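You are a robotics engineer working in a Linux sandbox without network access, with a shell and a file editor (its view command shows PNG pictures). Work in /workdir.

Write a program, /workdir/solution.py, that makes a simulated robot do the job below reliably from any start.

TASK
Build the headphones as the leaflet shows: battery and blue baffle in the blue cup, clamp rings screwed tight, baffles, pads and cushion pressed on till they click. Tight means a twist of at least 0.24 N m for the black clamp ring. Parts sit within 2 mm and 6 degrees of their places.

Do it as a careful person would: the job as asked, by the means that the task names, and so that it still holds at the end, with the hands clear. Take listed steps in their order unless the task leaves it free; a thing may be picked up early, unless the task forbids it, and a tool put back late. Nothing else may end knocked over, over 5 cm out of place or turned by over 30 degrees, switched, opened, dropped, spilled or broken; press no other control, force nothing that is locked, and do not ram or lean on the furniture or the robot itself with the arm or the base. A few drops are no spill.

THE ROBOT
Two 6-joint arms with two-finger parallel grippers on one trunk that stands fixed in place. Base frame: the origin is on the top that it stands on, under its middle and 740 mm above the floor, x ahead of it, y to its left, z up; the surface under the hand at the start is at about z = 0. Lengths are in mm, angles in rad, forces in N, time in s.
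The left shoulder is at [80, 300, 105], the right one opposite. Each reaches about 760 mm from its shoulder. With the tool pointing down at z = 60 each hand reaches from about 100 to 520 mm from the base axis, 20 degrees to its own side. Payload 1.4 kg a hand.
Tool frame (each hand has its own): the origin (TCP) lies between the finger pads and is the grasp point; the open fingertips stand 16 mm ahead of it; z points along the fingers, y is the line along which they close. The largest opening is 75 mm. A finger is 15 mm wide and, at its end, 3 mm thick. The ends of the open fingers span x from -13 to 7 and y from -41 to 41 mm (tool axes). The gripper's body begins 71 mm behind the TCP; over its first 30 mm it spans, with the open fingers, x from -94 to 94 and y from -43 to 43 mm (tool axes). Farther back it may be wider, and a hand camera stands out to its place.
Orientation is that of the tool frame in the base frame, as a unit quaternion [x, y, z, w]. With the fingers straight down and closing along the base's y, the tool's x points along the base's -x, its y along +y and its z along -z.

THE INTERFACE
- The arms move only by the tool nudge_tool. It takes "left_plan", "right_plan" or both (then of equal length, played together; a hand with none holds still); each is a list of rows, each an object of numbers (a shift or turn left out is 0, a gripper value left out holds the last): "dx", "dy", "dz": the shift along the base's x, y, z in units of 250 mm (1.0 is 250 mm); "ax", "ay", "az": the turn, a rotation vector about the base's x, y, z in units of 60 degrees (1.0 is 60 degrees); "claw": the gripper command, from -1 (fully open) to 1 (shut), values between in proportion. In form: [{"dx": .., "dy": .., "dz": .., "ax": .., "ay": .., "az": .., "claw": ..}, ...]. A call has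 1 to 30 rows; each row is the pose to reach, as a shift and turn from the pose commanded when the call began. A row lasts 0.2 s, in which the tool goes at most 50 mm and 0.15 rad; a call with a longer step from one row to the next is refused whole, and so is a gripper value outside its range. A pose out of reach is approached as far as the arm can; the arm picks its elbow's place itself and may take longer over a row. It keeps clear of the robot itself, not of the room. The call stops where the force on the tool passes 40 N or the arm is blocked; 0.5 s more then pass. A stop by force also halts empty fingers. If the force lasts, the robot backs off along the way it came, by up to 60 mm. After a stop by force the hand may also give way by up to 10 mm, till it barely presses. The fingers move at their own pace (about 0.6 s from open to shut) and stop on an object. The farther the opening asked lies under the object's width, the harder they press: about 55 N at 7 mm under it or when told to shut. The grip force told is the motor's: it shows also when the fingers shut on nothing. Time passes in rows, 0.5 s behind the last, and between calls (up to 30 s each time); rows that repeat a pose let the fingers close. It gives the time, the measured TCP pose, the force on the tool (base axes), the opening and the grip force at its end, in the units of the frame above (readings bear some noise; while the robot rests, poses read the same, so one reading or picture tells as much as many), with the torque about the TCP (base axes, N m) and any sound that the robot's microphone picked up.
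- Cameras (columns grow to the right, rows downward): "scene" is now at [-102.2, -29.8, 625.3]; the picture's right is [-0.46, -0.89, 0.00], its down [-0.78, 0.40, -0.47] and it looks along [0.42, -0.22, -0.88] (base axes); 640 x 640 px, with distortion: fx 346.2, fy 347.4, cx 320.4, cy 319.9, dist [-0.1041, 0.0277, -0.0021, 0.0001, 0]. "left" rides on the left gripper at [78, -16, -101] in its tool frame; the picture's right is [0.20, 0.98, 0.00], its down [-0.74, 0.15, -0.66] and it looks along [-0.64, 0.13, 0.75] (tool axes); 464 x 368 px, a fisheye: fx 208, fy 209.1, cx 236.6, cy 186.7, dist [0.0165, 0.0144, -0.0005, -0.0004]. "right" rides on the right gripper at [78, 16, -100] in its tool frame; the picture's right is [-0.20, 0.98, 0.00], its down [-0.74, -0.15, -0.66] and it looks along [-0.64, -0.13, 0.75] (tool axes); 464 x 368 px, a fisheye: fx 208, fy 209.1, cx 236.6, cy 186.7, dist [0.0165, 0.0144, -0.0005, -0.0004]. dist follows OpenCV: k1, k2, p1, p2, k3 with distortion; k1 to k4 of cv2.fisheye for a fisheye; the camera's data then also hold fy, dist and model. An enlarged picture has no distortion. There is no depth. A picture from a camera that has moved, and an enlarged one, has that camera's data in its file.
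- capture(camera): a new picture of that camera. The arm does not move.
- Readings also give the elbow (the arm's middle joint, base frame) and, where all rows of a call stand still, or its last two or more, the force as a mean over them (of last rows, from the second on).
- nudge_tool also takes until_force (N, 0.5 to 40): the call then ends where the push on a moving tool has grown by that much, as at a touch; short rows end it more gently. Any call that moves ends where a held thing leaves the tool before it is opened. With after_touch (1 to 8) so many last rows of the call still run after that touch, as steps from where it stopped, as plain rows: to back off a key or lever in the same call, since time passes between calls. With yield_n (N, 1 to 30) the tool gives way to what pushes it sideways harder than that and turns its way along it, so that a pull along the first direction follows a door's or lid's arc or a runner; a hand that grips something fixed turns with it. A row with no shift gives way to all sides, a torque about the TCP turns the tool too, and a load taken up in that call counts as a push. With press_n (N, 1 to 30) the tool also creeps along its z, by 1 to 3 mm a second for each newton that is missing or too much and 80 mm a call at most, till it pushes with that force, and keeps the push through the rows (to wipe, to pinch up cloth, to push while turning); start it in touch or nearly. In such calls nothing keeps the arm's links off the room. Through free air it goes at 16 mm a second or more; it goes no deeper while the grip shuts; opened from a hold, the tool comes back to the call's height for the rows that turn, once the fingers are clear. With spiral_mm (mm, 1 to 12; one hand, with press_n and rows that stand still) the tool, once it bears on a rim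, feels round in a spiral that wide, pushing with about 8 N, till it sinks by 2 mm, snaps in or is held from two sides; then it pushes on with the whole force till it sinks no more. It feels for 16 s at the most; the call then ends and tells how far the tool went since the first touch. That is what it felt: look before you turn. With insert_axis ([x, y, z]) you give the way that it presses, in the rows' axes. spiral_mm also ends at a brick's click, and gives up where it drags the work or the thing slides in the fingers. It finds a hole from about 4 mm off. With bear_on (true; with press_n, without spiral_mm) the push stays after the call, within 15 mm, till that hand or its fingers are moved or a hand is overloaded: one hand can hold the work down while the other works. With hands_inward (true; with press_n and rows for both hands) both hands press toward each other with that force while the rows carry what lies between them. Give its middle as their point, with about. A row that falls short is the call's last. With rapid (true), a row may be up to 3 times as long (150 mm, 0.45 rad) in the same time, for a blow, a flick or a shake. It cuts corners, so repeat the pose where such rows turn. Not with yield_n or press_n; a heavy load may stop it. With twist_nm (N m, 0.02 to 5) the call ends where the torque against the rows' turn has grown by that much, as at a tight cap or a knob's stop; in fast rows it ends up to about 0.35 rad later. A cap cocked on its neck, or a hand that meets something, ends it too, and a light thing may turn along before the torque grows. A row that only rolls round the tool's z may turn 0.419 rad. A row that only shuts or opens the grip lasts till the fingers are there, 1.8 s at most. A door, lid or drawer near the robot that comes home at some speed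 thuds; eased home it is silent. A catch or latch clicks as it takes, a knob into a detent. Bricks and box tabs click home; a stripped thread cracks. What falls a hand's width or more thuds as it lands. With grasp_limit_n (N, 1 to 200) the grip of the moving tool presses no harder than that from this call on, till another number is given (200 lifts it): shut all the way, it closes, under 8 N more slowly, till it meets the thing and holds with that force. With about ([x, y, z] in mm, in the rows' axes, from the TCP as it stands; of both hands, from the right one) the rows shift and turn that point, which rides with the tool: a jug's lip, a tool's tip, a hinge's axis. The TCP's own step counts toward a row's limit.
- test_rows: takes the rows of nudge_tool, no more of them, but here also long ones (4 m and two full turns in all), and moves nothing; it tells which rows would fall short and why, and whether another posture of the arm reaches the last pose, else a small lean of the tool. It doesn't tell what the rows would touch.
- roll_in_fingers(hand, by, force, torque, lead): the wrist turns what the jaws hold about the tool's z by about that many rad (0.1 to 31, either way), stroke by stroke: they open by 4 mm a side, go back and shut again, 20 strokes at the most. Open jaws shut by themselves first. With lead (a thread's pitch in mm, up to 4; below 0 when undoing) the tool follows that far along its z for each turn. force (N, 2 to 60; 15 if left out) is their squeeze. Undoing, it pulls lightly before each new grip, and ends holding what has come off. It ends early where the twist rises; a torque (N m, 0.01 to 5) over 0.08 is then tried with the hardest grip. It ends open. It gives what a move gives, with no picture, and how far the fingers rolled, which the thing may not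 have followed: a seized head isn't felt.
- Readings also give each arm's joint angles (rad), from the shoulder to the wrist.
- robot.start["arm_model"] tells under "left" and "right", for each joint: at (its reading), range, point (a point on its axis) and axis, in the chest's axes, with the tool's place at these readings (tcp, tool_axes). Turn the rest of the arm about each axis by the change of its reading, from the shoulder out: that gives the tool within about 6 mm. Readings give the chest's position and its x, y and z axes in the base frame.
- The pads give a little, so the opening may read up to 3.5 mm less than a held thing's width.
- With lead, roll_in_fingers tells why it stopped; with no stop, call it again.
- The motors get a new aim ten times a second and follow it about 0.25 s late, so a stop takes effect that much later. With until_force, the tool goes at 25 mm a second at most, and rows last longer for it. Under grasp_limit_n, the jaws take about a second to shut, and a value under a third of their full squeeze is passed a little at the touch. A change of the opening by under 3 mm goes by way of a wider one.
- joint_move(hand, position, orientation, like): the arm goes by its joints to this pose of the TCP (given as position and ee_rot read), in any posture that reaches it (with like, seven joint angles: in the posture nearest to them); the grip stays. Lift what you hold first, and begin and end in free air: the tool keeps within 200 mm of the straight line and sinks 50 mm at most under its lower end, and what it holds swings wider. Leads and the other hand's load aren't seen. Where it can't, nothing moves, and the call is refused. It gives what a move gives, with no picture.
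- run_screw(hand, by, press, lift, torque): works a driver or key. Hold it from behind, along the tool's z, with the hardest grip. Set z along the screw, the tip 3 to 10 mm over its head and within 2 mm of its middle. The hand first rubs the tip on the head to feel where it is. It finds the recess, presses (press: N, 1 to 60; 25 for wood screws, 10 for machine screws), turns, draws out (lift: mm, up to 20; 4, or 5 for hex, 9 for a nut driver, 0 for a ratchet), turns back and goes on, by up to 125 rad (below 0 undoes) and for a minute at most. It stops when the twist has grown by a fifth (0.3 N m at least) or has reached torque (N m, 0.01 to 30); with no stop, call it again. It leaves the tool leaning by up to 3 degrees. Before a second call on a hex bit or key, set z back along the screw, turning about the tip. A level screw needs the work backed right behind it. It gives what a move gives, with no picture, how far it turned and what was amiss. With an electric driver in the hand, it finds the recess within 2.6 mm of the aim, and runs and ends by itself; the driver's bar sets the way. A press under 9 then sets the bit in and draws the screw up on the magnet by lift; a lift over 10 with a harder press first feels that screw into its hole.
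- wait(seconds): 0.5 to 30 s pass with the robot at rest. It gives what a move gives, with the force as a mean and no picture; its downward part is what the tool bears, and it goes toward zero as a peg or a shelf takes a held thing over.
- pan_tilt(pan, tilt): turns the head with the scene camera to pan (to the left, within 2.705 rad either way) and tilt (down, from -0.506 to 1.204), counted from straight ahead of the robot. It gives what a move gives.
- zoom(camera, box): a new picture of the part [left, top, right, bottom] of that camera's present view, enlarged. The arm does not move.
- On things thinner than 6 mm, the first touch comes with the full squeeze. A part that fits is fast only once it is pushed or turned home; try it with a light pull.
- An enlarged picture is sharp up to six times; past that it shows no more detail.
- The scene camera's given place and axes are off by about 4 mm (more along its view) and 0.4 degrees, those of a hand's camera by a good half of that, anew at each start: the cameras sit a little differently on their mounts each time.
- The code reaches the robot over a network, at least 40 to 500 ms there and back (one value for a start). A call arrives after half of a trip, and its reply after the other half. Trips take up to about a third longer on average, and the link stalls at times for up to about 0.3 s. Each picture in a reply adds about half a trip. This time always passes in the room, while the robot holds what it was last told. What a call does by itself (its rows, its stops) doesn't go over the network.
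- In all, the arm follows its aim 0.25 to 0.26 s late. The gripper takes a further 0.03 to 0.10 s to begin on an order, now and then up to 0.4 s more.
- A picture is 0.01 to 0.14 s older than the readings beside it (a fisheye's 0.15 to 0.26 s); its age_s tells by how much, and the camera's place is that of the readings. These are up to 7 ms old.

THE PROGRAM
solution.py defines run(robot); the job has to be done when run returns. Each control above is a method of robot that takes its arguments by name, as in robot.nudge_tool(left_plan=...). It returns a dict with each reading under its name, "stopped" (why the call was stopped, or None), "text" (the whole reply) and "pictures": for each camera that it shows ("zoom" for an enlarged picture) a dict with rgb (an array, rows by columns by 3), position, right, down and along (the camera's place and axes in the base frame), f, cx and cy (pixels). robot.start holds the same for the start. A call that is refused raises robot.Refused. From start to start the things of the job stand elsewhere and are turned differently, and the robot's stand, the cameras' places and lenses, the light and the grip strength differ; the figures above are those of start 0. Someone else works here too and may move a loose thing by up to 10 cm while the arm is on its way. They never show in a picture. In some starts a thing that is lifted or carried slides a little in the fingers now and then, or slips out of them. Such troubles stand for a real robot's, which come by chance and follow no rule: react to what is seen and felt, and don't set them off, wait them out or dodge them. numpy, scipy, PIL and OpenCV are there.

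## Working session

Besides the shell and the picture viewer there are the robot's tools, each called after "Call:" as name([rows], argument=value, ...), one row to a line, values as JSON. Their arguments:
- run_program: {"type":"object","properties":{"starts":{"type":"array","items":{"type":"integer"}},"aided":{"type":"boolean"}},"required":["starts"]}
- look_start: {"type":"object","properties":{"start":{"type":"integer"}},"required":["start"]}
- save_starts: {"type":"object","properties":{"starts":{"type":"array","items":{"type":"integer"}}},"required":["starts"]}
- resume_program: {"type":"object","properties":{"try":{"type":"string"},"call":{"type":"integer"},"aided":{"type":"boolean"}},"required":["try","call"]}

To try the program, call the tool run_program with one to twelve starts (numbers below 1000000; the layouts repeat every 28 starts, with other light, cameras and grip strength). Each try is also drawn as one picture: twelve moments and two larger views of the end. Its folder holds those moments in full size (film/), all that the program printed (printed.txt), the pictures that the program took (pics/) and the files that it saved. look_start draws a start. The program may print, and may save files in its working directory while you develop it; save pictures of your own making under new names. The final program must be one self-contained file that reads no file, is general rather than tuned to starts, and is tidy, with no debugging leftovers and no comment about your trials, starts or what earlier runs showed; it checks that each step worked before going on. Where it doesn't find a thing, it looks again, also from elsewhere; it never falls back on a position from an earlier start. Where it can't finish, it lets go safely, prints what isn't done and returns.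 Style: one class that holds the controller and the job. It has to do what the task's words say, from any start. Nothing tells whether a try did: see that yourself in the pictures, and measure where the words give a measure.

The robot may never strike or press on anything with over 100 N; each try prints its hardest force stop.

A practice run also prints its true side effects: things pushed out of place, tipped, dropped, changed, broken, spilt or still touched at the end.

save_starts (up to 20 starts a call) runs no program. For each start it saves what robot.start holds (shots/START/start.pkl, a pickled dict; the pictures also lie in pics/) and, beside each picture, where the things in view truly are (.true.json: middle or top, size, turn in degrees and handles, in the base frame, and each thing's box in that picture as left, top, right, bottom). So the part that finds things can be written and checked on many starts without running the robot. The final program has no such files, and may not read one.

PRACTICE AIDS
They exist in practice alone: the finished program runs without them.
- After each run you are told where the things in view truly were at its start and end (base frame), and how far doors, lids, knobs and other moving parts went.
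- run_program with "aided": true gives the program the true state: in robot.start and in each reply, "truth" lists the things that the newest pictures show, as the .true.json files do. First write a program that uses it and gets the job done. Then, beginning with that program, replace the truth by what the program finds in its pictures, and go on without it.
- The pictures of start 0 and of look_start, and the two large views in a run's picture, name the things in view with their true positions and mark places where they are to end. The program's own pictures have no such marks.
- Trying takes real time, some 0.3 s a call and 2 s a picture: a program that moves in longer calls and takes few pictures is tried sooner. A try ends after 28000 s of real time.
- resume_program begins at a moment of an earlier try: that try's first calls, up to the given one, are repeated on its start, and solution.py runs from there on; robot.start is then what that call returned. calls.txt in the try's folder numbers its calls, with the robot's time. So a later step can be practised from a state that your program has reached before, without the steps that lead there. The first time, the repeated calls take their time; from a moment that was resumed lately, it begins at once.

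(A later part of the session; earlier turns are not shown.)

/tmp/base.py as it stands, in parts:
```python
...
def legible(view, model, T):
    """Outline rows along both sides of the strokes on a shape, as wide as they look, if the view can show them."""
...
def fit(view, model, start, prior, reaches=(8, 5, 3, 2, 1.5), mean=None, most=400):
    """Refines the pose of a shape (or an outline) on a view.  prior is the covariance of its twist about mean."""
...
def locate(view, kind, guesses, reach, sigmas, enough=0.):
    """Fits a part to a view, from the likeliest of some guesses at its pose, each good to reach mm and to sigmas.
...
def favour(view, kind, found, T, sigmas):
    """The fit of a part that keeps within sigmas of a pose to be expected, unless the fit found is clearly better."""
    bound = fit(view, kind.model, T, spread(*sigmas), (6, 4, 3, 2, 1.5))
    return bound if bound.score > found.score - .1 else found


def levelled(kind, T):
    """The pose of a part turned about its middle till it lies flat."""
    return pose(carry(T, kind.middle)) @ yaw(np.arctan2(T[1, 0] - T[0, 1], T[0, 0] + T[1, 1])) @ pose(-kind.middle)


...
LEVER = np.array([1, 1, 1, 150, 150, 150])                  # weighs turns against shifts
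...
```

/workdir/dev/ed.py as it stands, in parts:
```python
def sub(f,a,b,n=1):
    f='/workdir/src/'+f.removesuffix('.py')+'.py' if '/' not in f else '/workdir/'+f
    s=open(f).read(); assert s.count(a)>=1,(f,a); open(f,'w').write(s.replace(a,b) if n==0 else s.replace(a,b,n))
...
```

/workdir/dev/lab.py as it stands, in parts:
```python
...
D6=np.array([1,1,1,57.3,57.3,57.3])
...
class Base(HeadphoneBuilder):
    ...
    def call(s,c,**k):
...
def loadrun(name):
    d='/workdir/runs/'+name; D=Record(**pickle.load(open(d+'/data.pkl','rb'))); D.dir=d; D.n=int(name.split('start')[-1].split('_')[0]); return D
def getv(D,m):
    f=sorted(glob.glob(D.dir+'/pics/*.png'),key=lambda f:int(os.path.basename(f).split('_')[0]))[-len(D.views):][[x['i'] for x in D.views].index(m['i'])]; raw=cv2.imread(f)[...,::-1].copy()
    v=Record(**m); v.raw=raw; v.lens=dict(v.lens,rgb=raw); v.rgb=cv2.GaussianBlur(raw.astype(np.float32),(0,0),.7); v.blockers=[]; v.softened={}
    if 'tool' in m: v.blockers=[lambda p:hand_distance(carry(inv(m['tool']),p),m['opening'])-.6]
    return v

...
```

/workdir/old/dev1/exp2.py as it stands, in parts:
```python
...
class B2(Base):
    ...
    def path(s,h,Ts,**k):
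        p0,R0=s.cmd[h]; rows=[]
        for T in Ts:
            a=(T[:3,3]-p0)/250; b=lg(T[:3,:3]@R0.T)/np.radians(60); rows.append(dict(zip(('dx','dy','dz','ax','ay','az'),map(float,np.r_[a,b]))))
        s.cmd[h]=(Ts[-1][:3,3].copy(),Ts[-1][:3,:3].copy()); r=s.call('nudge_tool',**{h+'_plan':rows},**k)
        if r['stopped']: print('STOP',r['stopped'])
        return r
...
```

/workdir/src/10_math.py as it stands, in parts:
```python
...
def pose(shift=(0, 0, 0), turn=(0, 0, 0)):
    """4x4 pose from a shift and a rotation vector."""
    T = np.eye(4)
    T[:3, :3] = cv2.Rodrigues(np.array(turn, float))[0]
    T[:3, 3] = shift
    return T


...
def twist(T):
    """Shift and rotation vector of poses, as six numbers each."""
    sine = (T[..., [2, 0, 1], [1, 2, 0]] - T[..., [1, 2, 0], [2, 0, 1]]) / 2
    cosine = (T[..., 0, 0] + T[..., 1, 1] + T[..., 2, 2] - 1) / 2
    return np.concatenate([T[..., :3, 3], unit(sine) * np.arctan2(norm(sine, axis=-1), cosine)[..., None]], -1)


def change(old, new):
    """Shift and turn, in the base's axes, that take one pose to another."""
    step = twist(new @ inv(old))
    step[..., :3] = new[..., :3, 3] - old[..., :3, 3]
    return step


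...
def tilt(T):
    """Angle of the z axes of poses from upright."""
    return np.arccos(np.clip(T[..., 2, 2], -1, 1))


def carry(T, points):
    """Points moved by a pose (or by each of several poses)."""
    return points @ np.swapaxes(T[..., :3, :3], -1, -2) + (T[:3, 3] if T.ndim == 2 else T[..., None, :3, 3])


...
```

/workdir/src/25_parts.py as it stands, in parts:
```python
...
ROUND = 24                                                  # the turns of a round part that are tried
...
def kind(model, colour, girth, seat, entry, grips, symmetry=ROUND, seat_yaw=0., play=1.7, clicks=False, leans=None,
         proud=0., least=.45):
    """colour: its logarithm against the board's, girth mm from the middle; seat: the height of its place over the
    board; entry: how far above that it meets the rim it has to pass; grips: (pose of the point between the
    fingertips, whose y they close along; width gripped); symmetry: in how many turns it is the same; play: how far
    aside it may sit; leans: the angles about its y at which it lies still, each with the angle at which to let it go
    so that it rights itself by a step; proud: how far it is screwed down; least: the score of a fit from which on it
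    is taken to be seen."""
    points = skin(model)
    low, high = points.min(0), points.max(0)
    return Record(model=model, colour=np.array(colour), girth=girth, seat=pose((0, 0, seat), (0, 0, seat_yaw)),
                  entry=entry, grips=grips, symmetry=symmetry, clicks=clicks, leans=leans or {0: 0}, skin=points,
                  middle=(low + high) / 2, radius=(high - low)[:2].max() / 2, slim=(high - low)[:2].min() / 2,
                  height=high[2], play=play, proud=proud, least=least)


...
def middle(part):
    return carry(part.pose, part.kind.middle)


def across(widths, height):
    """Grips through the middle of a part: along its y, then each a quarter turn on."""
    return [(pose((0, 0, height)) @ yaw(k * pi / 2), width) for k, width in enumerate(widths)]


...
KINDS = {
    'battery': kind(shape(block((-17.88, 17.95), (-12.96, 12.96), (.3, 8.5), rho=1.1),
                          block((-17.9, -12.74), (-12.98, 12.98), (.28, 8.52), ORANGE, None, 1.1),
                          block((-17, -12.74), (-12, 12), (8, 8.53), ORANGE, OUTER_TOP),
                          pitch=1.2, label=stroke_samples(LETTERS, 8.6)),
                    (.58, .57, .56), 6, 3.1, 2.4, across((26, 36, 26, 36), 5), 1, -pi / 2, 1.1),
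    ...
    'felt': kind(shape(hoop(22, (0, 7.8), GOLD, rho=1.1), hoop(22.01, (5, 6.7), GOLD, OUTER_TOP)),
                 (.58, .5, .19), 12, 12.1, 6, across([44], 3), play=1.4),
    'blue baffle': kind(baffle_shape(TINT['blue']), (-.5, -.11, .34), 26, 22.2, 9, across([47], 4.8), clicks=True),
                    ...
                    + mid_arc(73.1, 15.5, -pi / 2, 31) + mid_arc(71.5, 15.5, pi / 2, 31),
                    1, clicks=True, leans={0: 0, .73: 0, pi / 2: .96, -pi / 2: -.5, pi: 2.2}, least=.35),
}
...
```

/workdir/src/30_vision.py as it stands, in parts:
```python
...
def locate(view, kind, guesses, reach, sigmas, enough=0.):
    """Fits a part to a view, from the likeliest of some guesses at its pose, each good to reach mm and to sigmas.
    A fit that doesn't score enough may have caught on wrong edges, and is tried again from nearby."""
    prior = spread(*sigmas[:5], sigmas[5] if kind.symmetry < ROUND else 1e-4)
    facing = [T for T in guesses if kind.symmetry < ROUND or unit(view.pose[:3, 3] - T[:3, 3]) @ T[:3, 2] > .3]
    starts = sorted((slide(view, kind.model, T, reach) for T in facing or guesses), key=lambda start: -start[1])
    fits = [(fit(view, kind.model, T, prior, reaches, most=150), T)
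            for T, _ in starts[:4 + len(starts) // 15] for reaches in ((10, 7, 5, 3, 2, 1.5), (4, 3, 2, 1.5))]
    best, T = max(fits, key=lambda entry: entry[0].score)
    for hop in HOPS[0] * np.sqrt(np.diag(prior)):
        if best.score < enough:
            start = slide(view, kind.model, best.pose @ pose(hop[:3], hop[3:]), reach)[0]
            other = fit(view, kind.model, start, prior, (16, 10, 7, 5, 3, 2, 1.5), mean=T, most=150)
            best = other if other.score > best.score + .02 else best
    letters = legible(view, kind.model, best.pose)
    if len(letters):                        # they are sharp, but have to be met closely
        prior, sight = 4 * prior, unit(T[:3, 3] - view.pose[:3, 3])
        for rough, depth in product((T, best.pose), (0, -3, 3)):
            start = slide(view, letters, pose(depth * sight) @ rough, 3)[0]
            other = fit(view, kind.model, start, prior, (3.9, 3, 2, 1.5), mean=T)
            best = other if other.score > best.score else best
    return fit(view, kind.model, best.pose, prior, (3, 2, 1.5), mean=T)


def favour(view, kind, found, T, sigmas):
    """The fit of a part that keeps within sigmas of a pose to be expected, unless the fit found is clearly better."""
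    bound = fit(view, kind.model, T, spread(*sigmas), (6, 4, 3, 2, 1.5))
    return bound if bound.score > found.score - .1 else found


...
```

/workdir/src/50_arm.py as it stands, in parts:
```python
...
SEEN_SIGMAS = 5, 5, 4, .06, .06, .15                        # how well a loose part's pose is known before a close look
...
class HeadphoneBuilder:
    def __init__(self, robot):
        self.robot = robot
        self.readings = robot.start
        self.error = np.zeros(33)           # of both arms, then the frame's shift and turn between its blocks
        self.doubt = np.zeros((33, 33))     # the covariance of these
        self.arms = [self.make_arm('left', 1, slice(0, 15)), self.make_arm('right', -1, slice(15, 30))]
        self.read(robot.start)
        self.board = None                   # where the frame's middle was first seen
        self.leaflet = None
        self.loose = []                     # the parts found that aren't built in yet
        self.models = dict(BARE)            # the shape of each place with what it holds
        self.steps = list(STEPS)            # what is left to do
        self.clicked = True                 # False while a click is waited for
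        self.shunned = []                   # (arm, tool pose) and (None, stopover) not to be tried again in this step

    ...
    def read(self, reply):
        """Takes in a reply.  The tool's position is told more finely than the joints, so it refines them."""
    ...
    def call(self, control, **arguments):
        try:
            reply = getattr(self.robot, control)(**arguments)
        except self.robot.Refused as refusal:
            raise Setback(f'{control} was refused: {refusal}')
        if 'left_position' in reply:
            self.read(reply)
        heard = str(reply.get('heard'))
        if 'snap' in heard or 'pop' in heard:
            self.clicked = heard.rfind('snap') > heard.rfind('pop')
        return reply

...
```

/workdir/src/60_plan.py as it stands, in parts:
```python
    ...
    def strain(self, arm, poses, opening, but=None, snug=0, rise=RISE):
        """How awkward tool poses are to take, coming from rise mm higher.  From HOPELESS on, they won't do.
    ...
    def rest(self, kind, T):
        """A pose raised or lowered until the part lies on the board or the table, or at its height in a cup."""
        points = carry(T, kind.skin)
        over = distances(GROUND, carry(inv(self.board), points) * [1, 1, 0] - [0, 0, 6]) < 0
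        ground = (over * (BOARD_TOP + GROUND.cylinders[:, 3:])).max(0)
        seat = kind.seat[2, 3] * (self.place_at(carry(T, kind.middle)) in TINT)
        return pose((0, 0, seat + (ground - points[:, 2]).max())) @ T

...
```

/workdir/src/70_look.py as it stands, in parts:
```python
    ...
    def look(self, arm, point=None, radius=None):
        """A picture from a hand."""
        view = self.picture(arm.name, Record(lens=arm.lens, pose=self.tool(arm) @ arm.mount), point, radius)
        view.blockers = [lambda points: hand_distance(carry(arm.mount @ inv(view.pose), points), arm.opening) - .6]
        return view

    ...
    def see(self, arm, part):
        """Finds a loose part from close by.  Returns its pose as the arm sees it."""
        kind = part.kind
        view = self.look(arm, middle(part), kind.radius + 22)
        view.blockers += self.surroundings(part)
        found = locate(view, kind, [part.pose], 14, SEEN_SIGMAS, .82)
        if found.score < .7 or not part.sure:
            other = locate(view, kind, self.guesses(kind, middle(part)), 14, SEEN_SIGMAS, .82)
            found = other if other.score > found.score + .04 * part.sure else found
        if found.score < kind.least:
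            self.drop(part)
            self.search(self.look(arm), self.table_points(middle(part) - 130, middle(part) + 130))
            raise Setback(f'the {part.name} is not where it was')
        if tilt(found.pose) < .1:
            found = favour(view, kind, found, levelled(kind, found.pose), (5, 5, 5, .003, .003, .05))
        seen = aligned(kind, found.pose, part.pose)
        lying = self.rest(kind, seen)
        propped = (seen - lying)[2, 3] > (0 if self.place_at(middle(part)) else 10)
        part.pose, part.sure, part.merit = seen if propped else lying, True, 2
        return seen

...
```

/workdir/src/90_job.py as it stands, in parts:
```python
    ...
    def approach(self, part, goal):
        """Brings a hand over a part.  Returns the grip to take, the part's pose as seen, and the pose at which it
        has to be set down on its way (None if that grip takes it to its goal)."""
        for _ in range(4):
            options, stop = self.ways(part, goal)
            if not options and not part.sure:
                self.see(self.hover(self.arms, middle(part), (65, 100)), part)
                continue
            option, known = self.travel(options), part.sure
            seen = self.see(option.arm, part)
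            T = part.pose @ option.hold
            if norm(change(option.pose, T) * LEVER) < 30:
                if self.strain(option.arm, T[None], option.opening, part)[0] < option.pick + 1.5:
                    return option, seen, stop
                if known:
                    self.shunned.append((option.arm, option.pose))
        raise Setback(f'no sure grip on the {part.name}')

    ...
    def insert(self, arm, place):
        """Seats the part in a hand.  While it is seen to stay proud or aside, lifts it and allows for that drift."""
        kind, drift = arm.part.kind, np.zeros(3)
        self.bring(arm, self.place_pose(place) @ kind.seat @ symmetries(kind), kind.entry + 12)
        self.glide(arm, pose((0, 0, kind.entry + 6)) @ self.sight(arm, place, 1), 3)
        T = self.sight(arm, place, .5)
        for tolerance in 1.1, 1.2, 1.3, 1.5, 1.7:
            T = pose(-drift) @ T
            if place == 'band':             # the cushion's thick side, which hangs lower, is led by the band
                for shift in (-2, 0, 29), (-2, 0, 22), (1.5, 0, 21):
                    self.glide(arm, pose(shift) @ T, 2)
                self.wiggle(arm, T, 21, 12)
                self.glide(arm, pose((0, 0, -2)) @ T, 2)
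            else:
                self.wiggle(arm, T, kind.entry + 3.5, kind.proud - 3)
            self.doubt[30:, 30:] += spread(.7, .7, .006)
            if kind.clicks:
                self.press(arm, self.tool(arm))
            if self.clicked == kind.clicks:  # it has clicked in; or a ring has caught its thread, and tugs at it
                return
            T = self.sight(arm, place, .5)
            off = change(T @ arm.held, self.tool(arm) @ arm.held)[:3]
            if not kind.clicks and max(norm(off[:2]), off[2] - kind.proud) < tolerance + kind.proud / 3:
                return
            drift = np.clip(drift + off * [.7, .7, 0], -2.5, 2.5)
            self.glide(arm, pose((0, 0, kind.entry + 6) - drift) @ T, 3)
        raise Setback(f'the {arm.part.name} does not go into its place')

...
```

```bash
cd /workdir && cp -r src old/src_049 && cat dev/ed.py && cat > /tmp/e1.py <<'E'
from ed import *
sub('25_parts','''         proud=0., least=.45):''','''         proud=0., least=.45, aim=1.1, slips=()):''')
sub('25_parts','''    is taken to be seen."""''','''    is taken to be seen; aim: how far aside it may be let go at the first try; slips: moves, in its own axes, after
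    which much of its outline is the same."""''')
sub('25_parts','''height=high[2], play=play, proud=proud, least=least)''','''height=high[2], play=play, proud=proud, least=least, aim=aim, slips=slips)''')
sub('25_parts','''across([44], 3), play=1.4),''','''across([44], 3), play=1.4, aim=.6),''')
sub('25_parts','''-pi / 2: -.5, pi: 2.2}, least=.35),''','''-pi / 2: -.5, pi: 2.2}, least=.35,
                    slips=[pose((-80.3, 0, 0), (0, 0, turn)) @ pose((80.3, 0, 0)) for turn in (-.16, -.08, .08, .16)]),''')
sub('30_vision','''    letters = legible(view, kind.model, best.pose)
    if len(letters):                        # they''','''    for start in [best.pose @ slip for slip in kind.slips]:
        other = fit(view, kind.model, start, prior, (7, 5, 3, 2, 1.5), most=150)
        best, T = (other, start) if other.score > best.score + .06 else (best, T)
    letters = legible(view, kind.model, best.pose)
    if len(letters):                        # they''')
sub('30_vision','''def favour(view, kind, found, T, sigmas):''','''def favour(view, kind, found, T, sigmas, margin=.1):''')
sub('30_vision','''found.score - .1 else found''','''found.score - margin else found''')
sub('50_arm','''        self.clicked = True                 # False while''','''        self.stirred = False                # whether an arm has just moved
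        self.clicked = True                 # False while''')
sub('50_arm','''        if 'left_position' in reply:
            self.read(reply)''','''        if 'left_position' in reply:
            self.read(reply)
            self.stirred = control != 'wait\'''')
sub('70_look','''        """A picture from a hand."""
''','''        """A picture from a hand, once that has come to rest."""
        if self.stirred:
            self.call('wait', seconds=.8)
''')
sub('70_look','''            found = favour(view, kind, found, levelled(kind, found.pose), (5, 5, 5, .003, .003, .05))
''','''            found = favour(view, kind, found, levelled(kind, found.pose), (5, 5, 5, .003, .003, .05))
        elif part.sure and kind.symmetry == ROUND and tilt(inv(part.pose) @ found.pose) > .2:
            as_before = pose(carry(found.pose, kind.middle) - middle(part)) @ part.pose
            found = favour(view, kind, found, as_before, (5, 5, 5, .015, .015, .015), .17)  # face on, tilts look alike
''')
sub('90_job','''            if norm(change(option.pose, T) * LEVER) < 30:
                if self.strain(option.arm, T[None], option.opening, part)[0] < option.pick + 1.5:
                    return option, seen, stop
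                if known:
                    self.shunned.append((option.arm, option.pose))
''','''            if norm(change(option.pose, T) * LEVER) < 30:
                if self.strain(option.arm, T[None], option.opening, part)[0] < option.pick + 1.5:
                    return option, seen, stop
            if known:
                self.shunned.append((option.arm, option.pose))
''')
sub('90_job','''        for tolerance in 1.1, 1.2, 1.3, 1.5, 1.7:''','''        for tolerance in np.geomspace(kind.aim, 1.7, 5):''')
sub('90_job','''            drift = np.clip(drift + off * [.7, .7, 0], -2.5, 2.5)
''','''            if place != 'band':             # a cushion that is pushed aside would take the band up with it
                drift = np.clip(drift + off * [.7, .7, 0], -2.5, 2.5)
''')
sub('90_job','''        return f'seated within {norm(part.off[:3]):.1f} mm and {np.degrees(norm(part.off[3:])):.0f} degrees\'''','''        return f'seated, {norm(part.off[:2]):.1f} mm aside and {np.degrees(norm(part.off[3:])):.0f} degrees askew\'''')
E
PYTHONPATH=$PYTHONPATH:dev python3 /tmp/e1.py; diff <(cat old/src_049/*.py) <(cat src/*.py) | grep -c '^[<>]'; awk 'length>120{print FILENAME": "FNR}' src/*.py; grep -n "def tilt" -A3 src/10_math.py
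cat > /tmp/t14.py <<'E'
from lab import *
import core
K=KINDS['cushion']; K0=Record(**{**vars(K),'slips':()})
for d in sys.argv[1:]:
    D=loadrun(os.path.basename(d)); out=[]
    for m in D.views:
        if m['tag']!='cushion' or m['lens'].get('model')=='fisheye' or m['cam']=='scene' or m['i']>830: continue
        if m['fn'] in('lift','watch','set_down') and m['opening']<40 and m['held'] is not None: T=m['tool']@m['held']; a=(6,(1.5,1.5,1.5,.05,.05,.05))
        elif m['fn']=='see' and 'found' in m: T=m['found']; a=(4,SEEN_SIGMAS)
        else: continue
        v=getv(D,m); f0=locate(v,K0,[T],*a); f=locate(v,K,[T],*a); e=twist(inv(f0.pose)@f.pose)
        out.append('%d%s %.2f'%(m['i'],m['fn'][0],f0.score)+('->%.2f %s'%(f.score,(e*D6).round(0)) if norm(e*LEVER)>1.5 else ''))
    print(os.path.basename(d),' | '.join(out),flush=True)
E
export OMP_NUM_THREADS=1 OPENBLAS_NUM_THREADS=1; ls -d runs/049_* runs/045_* | PYTHONPATH=$PYTHONPATH:dev timeout 500 xargs -P 2 -n 3 python3 /tmp/t14.py
```

```text
def sub(f,a,b,n=1):
    f='/workdir/src/'+f.removesuffix('.py')+'.py' if '/' not in f else '/workdir/'+f
    s=open(f).read(); assert s.count(a)>=1,(f,a); open(f,'w').write(s.replace(a,b) if n==0 else s.replace(a,b,n))
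def between(f,a,b,new):
    f='/workdir/src/'+f.removesuffix('.py')+'.py' if '/' not in f else '/workdir/'+f
    s=open(f).read(); i=s.index(a); j=s.index(b,i+1) if b else len(s); open(f,'w').write(s[:i]+new+s[j:])
39
57:def tilt(T):
58-    """Angle of the z axes of poses from upright."""
59-    return np.arccos(np.clip(T[..., 2, 2], -1, 1))
60-
045_start168 713s 0.84 | 715s 0.81 | 720l 0.81 | 724w 0.79 | 727w 0.81
045_start172 659s 0.75->0.79 [ 0. -0. -0. -1. -1.  0.] | 662s 0.74 | 664s 0.66 | 670l 0.24->0.28 [-0.  6.  1.  1.  1.  3.] | 673s 0.66 | 688s 0.77 | 690s 0.76 | 696l 0.73 | 700w 0.67 | 703w 0.65
045_start174 704s 0.73 | 708s 0.74 | 710s 0.65 | 716l 0.54 | 719s 0.69 | 731s 0.70 | 733s 0.62 | 739l 0.52 | 744w 0.63 | 747w 0.58
045_start175 734s 0.77 | 739s 0.88 | 741s 0.80 | 745l 0.75 | 750w 0.85 | 753w 0.83
045_start170 645s 0.72 | 647s 0.71 | 655s 0.87 | 659s 0.82 | 661s 0.62 | 665l 0.65 | 669s 0.85 | 681s 0.87 | 683s 0.84 | 688l 0.90 | 691s 0.91 | 702s 0.82 | 709s 0.85 | 711s 0.86 | 715l 0.66->0.89 [ 0.  6. -1. -0. -0.  5.] | 718s 0.69->0.87 [ 0.  4. -0. -0. -0.  3.] | 729s 0.75 | 731s 0.78 | 737l 0.61->0.81 [-0. -6.  0.  0.  0. -5.] | 741w 0.78 | 744w 0.80
045_start176 607s 0.80 | 609s 0.72 | 614l 0.60 | 618w 0.67 | 621w 0.71
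045_start171 629s 0.80 | 631s 0.78 | 636l 0.58 | 639s 0.59 | 649s 0.80 | 651s 0.79 | 657l 0.64 | 661w 0.54 | 664w 0.64
045_start178 734s 0.85 | 736s 0.77 | 740l 0.57 | 743s 0.82 | 756s 0.78 | 758s 0.77 | 764l 0.68 | 768w 0.68 | 773s 0.64 | 788s 0.79 | 790s 0.72 | 796l 0.66 | 800w 0.73 | 803w 0.73
045_start180 675s 0.68 | 677s 0.59 | 688s 0.91 | 692s 0.65 | 696s 0.85 | 698s 0.82 | 704l 0.57 | 708s 0.77 | 722s 0.84 | 724s 0.79 | 730l 0.78 | 734w 0.78 | 737w 0.76
045_start179 696s 0.59 | 698s 0.59 | 705s 0.68 | 709s 0.62 | 711s 0.61 | 717l 0.64 | 720s 0.70 | 731s 0.58 | 734s 0.64 | 736s 0.59 | 742l 0.53 | 746w 0.50 | 749w 0.58
045_start181 744s 0.80 | 746s 0.80 | 752l 0.83 | 755s 0.85 | 770s 0.86 | 777s 0.76 | 779s 0.77 | 784l 0.61 | 787s 0.65 | 800s 0.82 | 802s 0.80 | 807l 0.18 | 812w 0.80->0.76 [-0.  7. -0. -0.  0.  5.] | 815w 0.71 | 826w 0.77
049_start184 633s 0.87 | 635s 0.88 | 640l 0.86 | 643s 0.80 | 655s 0.52 | 662s 0.94 | 664s 0.90 | 668l 0.91 | 671s 0.80 | 683s 0.88 | 686s 0.77 | 688s 0.73 | 693l 0.58 | 697w 0.60 | 700w 0.59
045_start182 718s 0.94 | 720s 0.94 | 724l 0.78 | 727s 0.72 | 738s 0.88 | 741s 0.95 | 743s 0.91 | 747l 0.79 | 750s 0.78 | 761s 0.63 | 764s 0.73 | 766s 0.71 | 772l 0.69 | 776w 0.50 | 779w 0.47
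049_start189 672s 0.97 | 674s 0.98 | 680l 0.85 | 683s 0.78 | 694s 0.92 | 698s 0.79 | 700s 0.80 | 705l 0.77 | 710w 0.82 | 713w 0.87
049_start207 709s 0.74 | 711s 0.52 | 718s 0.74 | 720s 0.66 | 725l 0.15 | 728s 0.20->0.22 [ -2. -12.   0.  -1.   1. -10.] | 739s 0.62 | 742s 0.67 | 744s 0.64 | 750l 0.67 | 754w 0.69 | 757w 0.67
049_start190 638s 0.65 | 640s 0.56 | 644l 0.59 | 647s 0.65 | 661s 0.68 | 663s 0.63 | 669l 0.65 | 673w 0.59 | 676w 0.58
049_start208 668s 0.67 | 670s 0.56 | 676l 0.54->0.69 [ 1. -7.  0. -0. -2. -5.] | 680s 0.63->0.69 [ 0. -6.  1.  0. -2. -4.] | 693s 0.85 | 695s 0.75 | 700l 0.70 | 704w 0.67 | 707w 0.71
049_start209 
049_start210 665s 0.96 | 667s 0.96 | 673l 0.75 | 676s 0.82 | 690s 0.94 | 697s 0.77 | 699s 0.78 | 704l 0.67 | 708w 0.49 | 711w 0.49
049_start212 686s 0.87 | 689s 0.90 | 691s 0.87 | 697l 0.76->0.76 [0. 8. 0. 0. 0. 4.] | 700s 0.14 | 705s 0.55->0.51 [ 0. 13.  0.  0.  0. 10.] | 724s 0.64 | 731s 0.82 | 738s 0.77 | 740s 0.92 | 745l 0.93 | 748s 0.81 | 760s 0.80 | 763s 0.71 | 765s 0.67 | 771l 0.54 | 775w 0.63 | 778w 0.56
049_start214 691s 0.71 | 695s 0.68 | 704s 0.46->0.66 [-4.  3. -3.  2.  8. -1.] | 707s 0.69 | 710s 0.74 | 720s 0.81 | 722s 0.80 | 728l 0.47->0.65 [-0. -7. -1.  0. -0. -6.] | 733w 0.67->0.89 [-0. -8. -0.  1. -0. -6.] | 736w 0.67->0.83 [-0. -8. -0.  0. -0. -6.] | 747w 0.63->0.77 [-0. -8.  0.  0. -0. -6.] | 759w 0.61->0.76 [-0. -9.  0. -0. -0. -6.] | 771w 0.62->0.74 [-0. -9. -0. -0. -0. -6.] | 783w 0.60->0.76 [-0. -8. -0.  0. -0. -6.] | 795w 0.60->0.72 [-0. -9. -0. -0. -0. -6.] | 801s 0.62->0.82 [-0. -8. -0.  0. -0. -6.] | 816s 0.85 | 818s 0.86 | 822l 0.81 | 826w 0.78
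049_start213 667s 0.69 | 669s 0.65 | 675l 0.60 | 678s 0.68 | 690s 0.63 | 693s 0.69 | 695s 0.66 | 701l 0.56 | 705w 0.61 | 708w 0.62
049_start217 696s 0.93 | 698s 0.97 | 704l 0.91 | 707s 0.74 | 718s 0.80 | 722s 0.80 | 724s 0.77 | 729l 0.75 | 734w 0.74 | 737w 0.72
049_start245 724s 0.94 | 726s 0.97 | 731l 0.90 | 734s 0.81 | 745s 0.91 | 749s 0.84 | 751s 0.79 | 756l 0.79 | 761w 0.84 | 764w 0.84
```

```bash
cd /workdir && ls src old && wc -l src/*.py && diff -r old/src_049 src
```

```text
old:
dev1
exp
src1
src_028
src_029
src_031
src_032
src_037
src_043
src_045
src_046
src_049

src:
10_math.py
20_shape.py
25_parts.py
30_vision.py
40_kin.py
50_arm.py
60_plan.py
70_look.py
80_find.py
90_job.py
   90 src/10_math.py
   94 src/20_shape.py
  212 src/25_parts.py
  222 src/30_vision.py
   69 src/40_kin.py
  192 src/50_arm.py
  286 src/60_plan.py
  193 src/70_look.py
  131 src/80_find.py
  323 src/90_job.py
 1812 total
diff -r old/src_049/25_parts.py src/25_parts.py
50c50
<          proud=0., least=.45):
---
>          proud=0., least=.45, aim=1.1, slips=()):
56c56,57
<     is taken to be seen."""
---
>     is taken to be seen; aim: how far aside it may be let go at the first try; slips: moves, in its own axes, after
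>     which much of its outline is the same."""
62c63
<                   height=high[2], play=play, proud=proud, least=least)
---
>                   height=high[2], play=play, proud=proud, least=least, aim=aim, slips=slips)
114c115
<                  (.58, .5, .19), 12, 12.1, 6, across([44], 3), play=1.4),
---
>                  (.58, .5, .19), 12, 12.1, 6, across([44], 3), play=1.4, aim=.6),
131c132,133
<                     1, clicks=True, leans={0: 0, .73: 0, pi / 2: .96, -pi / 2: -.5, pi: 2.2}, least=.35),
---
>                     1, clicks=True, leans={0: 0, .73: 0, pi / 2: .96, -pi / 2: -.5, pi: 2.2}, least=.35,
>                     slips=[pose((-80.3, 0, 0), (0, 0, turn)) @ pose((80.3, 0, 0)) for turn in (-.16, -.08, .08, .16)]),
diff -r old/src_049/30_vision.py src/30_vision.py
176a177,179
>     for start in [best.pose @ slip for slip in kind.slips]:
>         other = fit(view, kind.model, start, prior, (7, 5, 3, 2, 1.5), most=150)
>         best, T = (other, start) if other.score > best.score + .06 else (best, T)
187c190
< def favour(view, kind, found, T, sigmas):
---
> def favour(view, kind, found, T, sigmas, margin=.1):
190c193
<     return bound if bound.score > found.score - .1 else found
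---
>     return bound if bound.score > found.score - margin else found
diff -r old/src_049/50_arm.py src/50_arm.py
25a26
>         self.stirred = False                # whether an arm has just moved
61a63
>             self.stirred = control != 'wait'
diff -r old/src_049/70_look.py src/70_look.py
18c18,20
<         """A picture from a hand."""
---
>         """A picture from a hand, once that has come to rest."""
>         if self.stirred:
>             self.call('wait', seconds=.8)
139a142,144
>         elif part.sure and kind.symmetry == ROUND and tilt(inv(part.pose) @ found.pose) > .2:
>             as_before = pose(carry(found.pose, kind.middle) - middle(part)) @ part.pose
>             found = favour(view, kind, found, as_before, (5, 5, 5, .015, .015, .015), .17)  # face on, tilts look alike
diff -r old/src_049/90_job.py src/90_job.py
30,31c30,31
<                 if known:
<                     self.shunned.append((option.arm, option.pose))
---
>             if known:
>                 self.shunned.append((option.arm, option.pose))
127c127
<         for tolerance in 1.1, 1.2, 1.3, 1.5, 1.7:
---
>         for tolerance in np.geomspace(kind.aim, 1.7, 5):
145c145,146
<             drift = np.clip(drift + off * [.7, .7, 0], -2.5, 2.5)
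---
>             if place != 'band':             # a cushion that is pushed aside would take the band up with it
>                 drift = np.clip(drift + off * [.7, .7, 0], -2.5, 2.5)
187c188
<         return f'seated within {norm(part.off[:3]):.1f} mm and {np.degrees(norm(part.off[3:])):.0f} degrees'
---
>         return f'seated, {norm(part.off[:2]):.1f} mm aside and {np.degrees(norm(part.off[3:])):.0f} degrees askew'
```

```bash
cd /workdir && cat /tmp/t14.py
```

```text
from lab import *
import core
K=KINDS['cushion']; K0=Record(**{**vars(K),'slips':()})
for d in sys.argv[1:]:
    D=loadrun(os.path.basename(d)); out=[]
    for m in D.views:
        if m['tag']!='cushion' or m['lens'].get('model')=='fisheye' or m['cam']=='scene' or m['i']>830: continue
        if m['fn'] in('lift','watch','set_down') and m['opening']<40 and m['held'] is not None: T=m['tool']@m['held']; a=(6,(1.5,1.5,1.5,.05,.05,.05))
        elif m['fn']=='see' and 'found' in m: T=m['found']; a=(4,SEEN_SIGMAS)
        else: continue
        v=getv(D,m); f0=locate(v,K0,[T],*a); f=locate(v,K,[T],*a); e=twist(inv(f0.pose)@f.pose)
        out.append('%d%s %.2f'%(m['i'],m['fn'][0],f0.score)+('->%.2f %s'%(f.score,(e*D6).round(0)) if norm(e*LEVER)>1.5 else ''))
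    print(os.path.basename(d),' | '.join(out),flush=True)
```

```bash
cd /workdir && sed -n 100,222p src/30_vision.py
```

```text
def find_edges(view, rows, T, reach):
    """The best edge within reach pixels of each outline point: its pixel, its normal and its strength."""
    pixels, normal = edge_pixels(view, rows, T)
    offsets = np.arange(-reach - 1.5, reach + 1.51, .5)
    colours = sample(view.rgb, pixels[:, None] + offsets[:, None] * normal[:, None])
    strength = contrast(colours[:, :-2] - colours[:, 2:], rows[:, None, 6:9])
    before, here, after = strength[:, :-2], strength[:, 1:-1], strength[:, 2:]
    offsets = offsets[2:-2]
    peaks = np.maximum(here, 0) * ((here >= before) & (here >= after))
    best = np.arange(len(rows)), (np.sqrt(peaks) * np.exp(-(offsets / reach) ** 2 / 2)).argmax(1)
    bend = np.minimum(before[best] - 2 * here[best] + after[best], -1e-6)
    offset = offsets[best[1]] + .5 * np.clip(.5 * (before[best] - after[best]) / bend, -1, 1)
    return pixels + offset[:, None] * normal, normal, peaks[best]


def fit(view, model, start, prior, reaches=(8, 5, 3, 2, 1.5), mean=None, most=400):
    """Refines the pose of a shape (or an outline) on a view.  prior is the covariance of its twist about mean."""
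    mean = start if mean is None else mean
    x, weight = twist(inv(mean) @ start), inv(prior)
    nudges = np.diag([.01] * 3 + [1e-4] * 3)
    for turn, reach in enumerate(reaches):
        T = mean @ pose(x[:3], x[3:])
        if turn % 2 == 0:
            rows = outline(view, model, T, most, reach < 4) if isinstance(model, Record) else model
        if len(rows) < 12:
            return Record(pose=start, score=0., count=0, info=np.zeros((6, 6)))
        found, normal, strength = find_edges(view, rows, T, reach)
        ok = strength > 1.5
        trials = np.array([carry(mean @ pose(y[:3], y[3:]), rows[ok, :3]) for y in [x, *(x + nudges)]])
        misses = dot(project(view, trials) - found[ok], normal[ok])
        miss, slope = misses[0], (misses[1:] - misses[0]).T / np.diag(nudges)
        for width in reach, reach / 2, reach / 4, reach / 4:
            trust = 1 / (1 + (miss / max(width, .4)) ** 2) / max(width, 1) ** 2
            info = slope.T @ (slope * trust[:, None])
            step = -np.linalg.solve(info + weight, slope.T @ (trust * miss) + weight @ x)
            x, miss = x + step, miss + slope @ step
    count = np.minimum(strength[ok] / FIRM, 1) @ (abs(miss) < .8)
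    return Record(pose=mean @ pose(x[:3], x[3:]), score=count / len(rows), count=count, info=info)


def slide(view, model, T, reach):
    """The pose, shifted across the line of sight by up to reach mm, at which the outline meets most edges, and how
    well it does there."""
    rows = outline(view, model, T, 110) if isinstance(model, Record) else model
    if len(rows) < 12:
        return T, 0.
    middle = carry(T, rows[:, :3].mean(0))
    sight = unit(middle - view.pose[:3, 3])
    across = view.pose[:3, :2].T - np.outer(view.pose[:3, :2].T @ sight, sight)
    slope = (project(view, middle + across) - project(view, middle)).T
    reach = reach * norm(slope, axis=0).mean()
    stride = max(1, round(reach / 20))
    if stride not in view.softened:
        view.softened[stride] = cv2.GaussianBlur(view.rgb, (0, 0), stride)
    pixels, normal = edge_pixels(view, rows, T)
    steps = np.arange(-reach, reach + .1, stride)
    shifts = np.stack(np.meshgrid(steps, steps), -1).reshape(-1, 1, 2)
    inner, outer = (sample(view.softened[stride], pixels + shifts + side * normal) for side in (-stride, stride))
    merit = np.clip(contrast(inner - outer, rows[:, 6:9]) / 8, -1, 1).mean(1)
    return pose(np.linalg.solve(slope, shifts[merit.argmax(), 0]) @ across) @ T, merit.max()


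def locate(view, kind, guesses, reach, sigmas, enough=0.):
    """Fits a part to a view, from the likeliest of some guesses at its pose, each good to reach mm and to sigmas.
    A fit that doesn't score enough may have caught on wrong edges, and is tried again from nearby."""
    prior = spread(*sigmas[:5], sigmas[5] if kind.symmetry < ROUND else 1e-4)
    facing = [T for T in guesses if kind.symmetry < ROUND or unit(view.pose[:3, 3] - T[:3, 3]) @ T[:3, 2] > .3]
    starts = sorted((slide(view, kind.model, T, reach) for T in facing or guesses), key=lambda start: -start[1])
    fits = [(fit(view, kind.model, T, prior, reaches, most=150), T)
            for T, _ in starts[:4 + len(starts) // 15] for reaches in ((10, 7, 5, 3, 2, 1.5), (4, 3, 2, 1.5))]
    best, T = max(fits, key=lambda entry: entry[0].score)
    for hop in HOPS[0] * np.sqrt(np.diag(prior)):
        if best.score < enough:
            start = slide(view, kind.model, best.pose @ pose(hop[:3], hop[3:]), reach)[0]
            other = fit(view, kind.model, start, prior, (16, 10, 7, 5, 3, 2, 1.5), mean=T, most=150)
            best = other if other.score > best.score + .02 else best
    for start in [best.pose @ slip for slip in kind.slips]:
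        other = fit(view, kind.model, start, prior, (7, 5, 3, 2, 1.5), most=150)
        best, T = (other, start) if other.score > best.score + .06 else (best, T)
    letters = legible(view, kind.model, best.pose)
    if len(letters):                        # they are sharp, but have to be met closely
        prior, sight = 4 * prior, unit(T[:3, 3] - view.pose[:3, 3])
        for rough, depth in product((T, best.pose), (0, -3, 3)):
            start = slide(view, letters, pose(depth * sight) @ rough, 3)[0]
            other = fit(view, kind.model, start, prior, (3.9, 3, 2, 1.5), mean=T)
            best = other if other.score > best.score else best
    return fit(view, kind.model, best.pose, prior, (3, 2, 1.5), mean=T)


def favour(view, kind, found, T, sigmas, margin=.1):
    """The fit of a part that keeps within sigmas of a pose to be expected, unless the fit found is clearly better."""
    bound = fit(view, kind.model, T, spread(*sigmas), (6, 4, 3, 2, 1.5))
    return bound if bound.score > found.score - margin else found


def levelled(kind, T):
    """The pose of a part turned about its middle till it lies flat."""
    return pose(carry(T, kind.middle)) @ yaw(np.arctan2(T[1, 0] - T[0, 1], T[0, 0] + T[1, 1])) @ pose(-kind.middle)


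def on_board(board, points):
    return (abs(carry(inv(board), points)[..., :2] - GROUND.solids[0].box[:2].mean(1))
            < np.diff(GROUND.solids[0].box[:2])[:, 0] / 2).all(-1)


def likely_spots(view, kind, points, board=None):
    """Points, the best first, whose colour against that round them is a part's; with how much it is, up to 1."""
    if not len(points):
        return
    angles = np.arange(12) * pi / 6
    inner, outer = (points[:, None] + radius * np.c_[np.cos(angles), np.sin(angles), 0 * angles]
                    for radius in (kind.girth, kind.radius * 1.1 + 6))
    expected = kind.colour if board is None else kind.colour - TABLE * ~on_board(board, outer)[..., None]
    step = np.log(sample(view.rgb, project(view, inner)) + 12) - np.log(sample(view.rgb, project(view, outer)) + 12)
    miss, whole = (norm(v - .8 * v.mean(-1, keepdims=True), axis=-1) for v in (step - expected, expected))
    likeness = np.sort(1 - miss / (whole + .03), axis=1)[:, 3:].mean(1)
    while likeness.max() > .45:
        near = norm(points - points[likeness.argmax()], axis=1) < kind.radius * 1.5
        yield points[near & (likeness > .8 * likeness.max())].mean(0), likeness.max()
        likeness[near] = 0
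```

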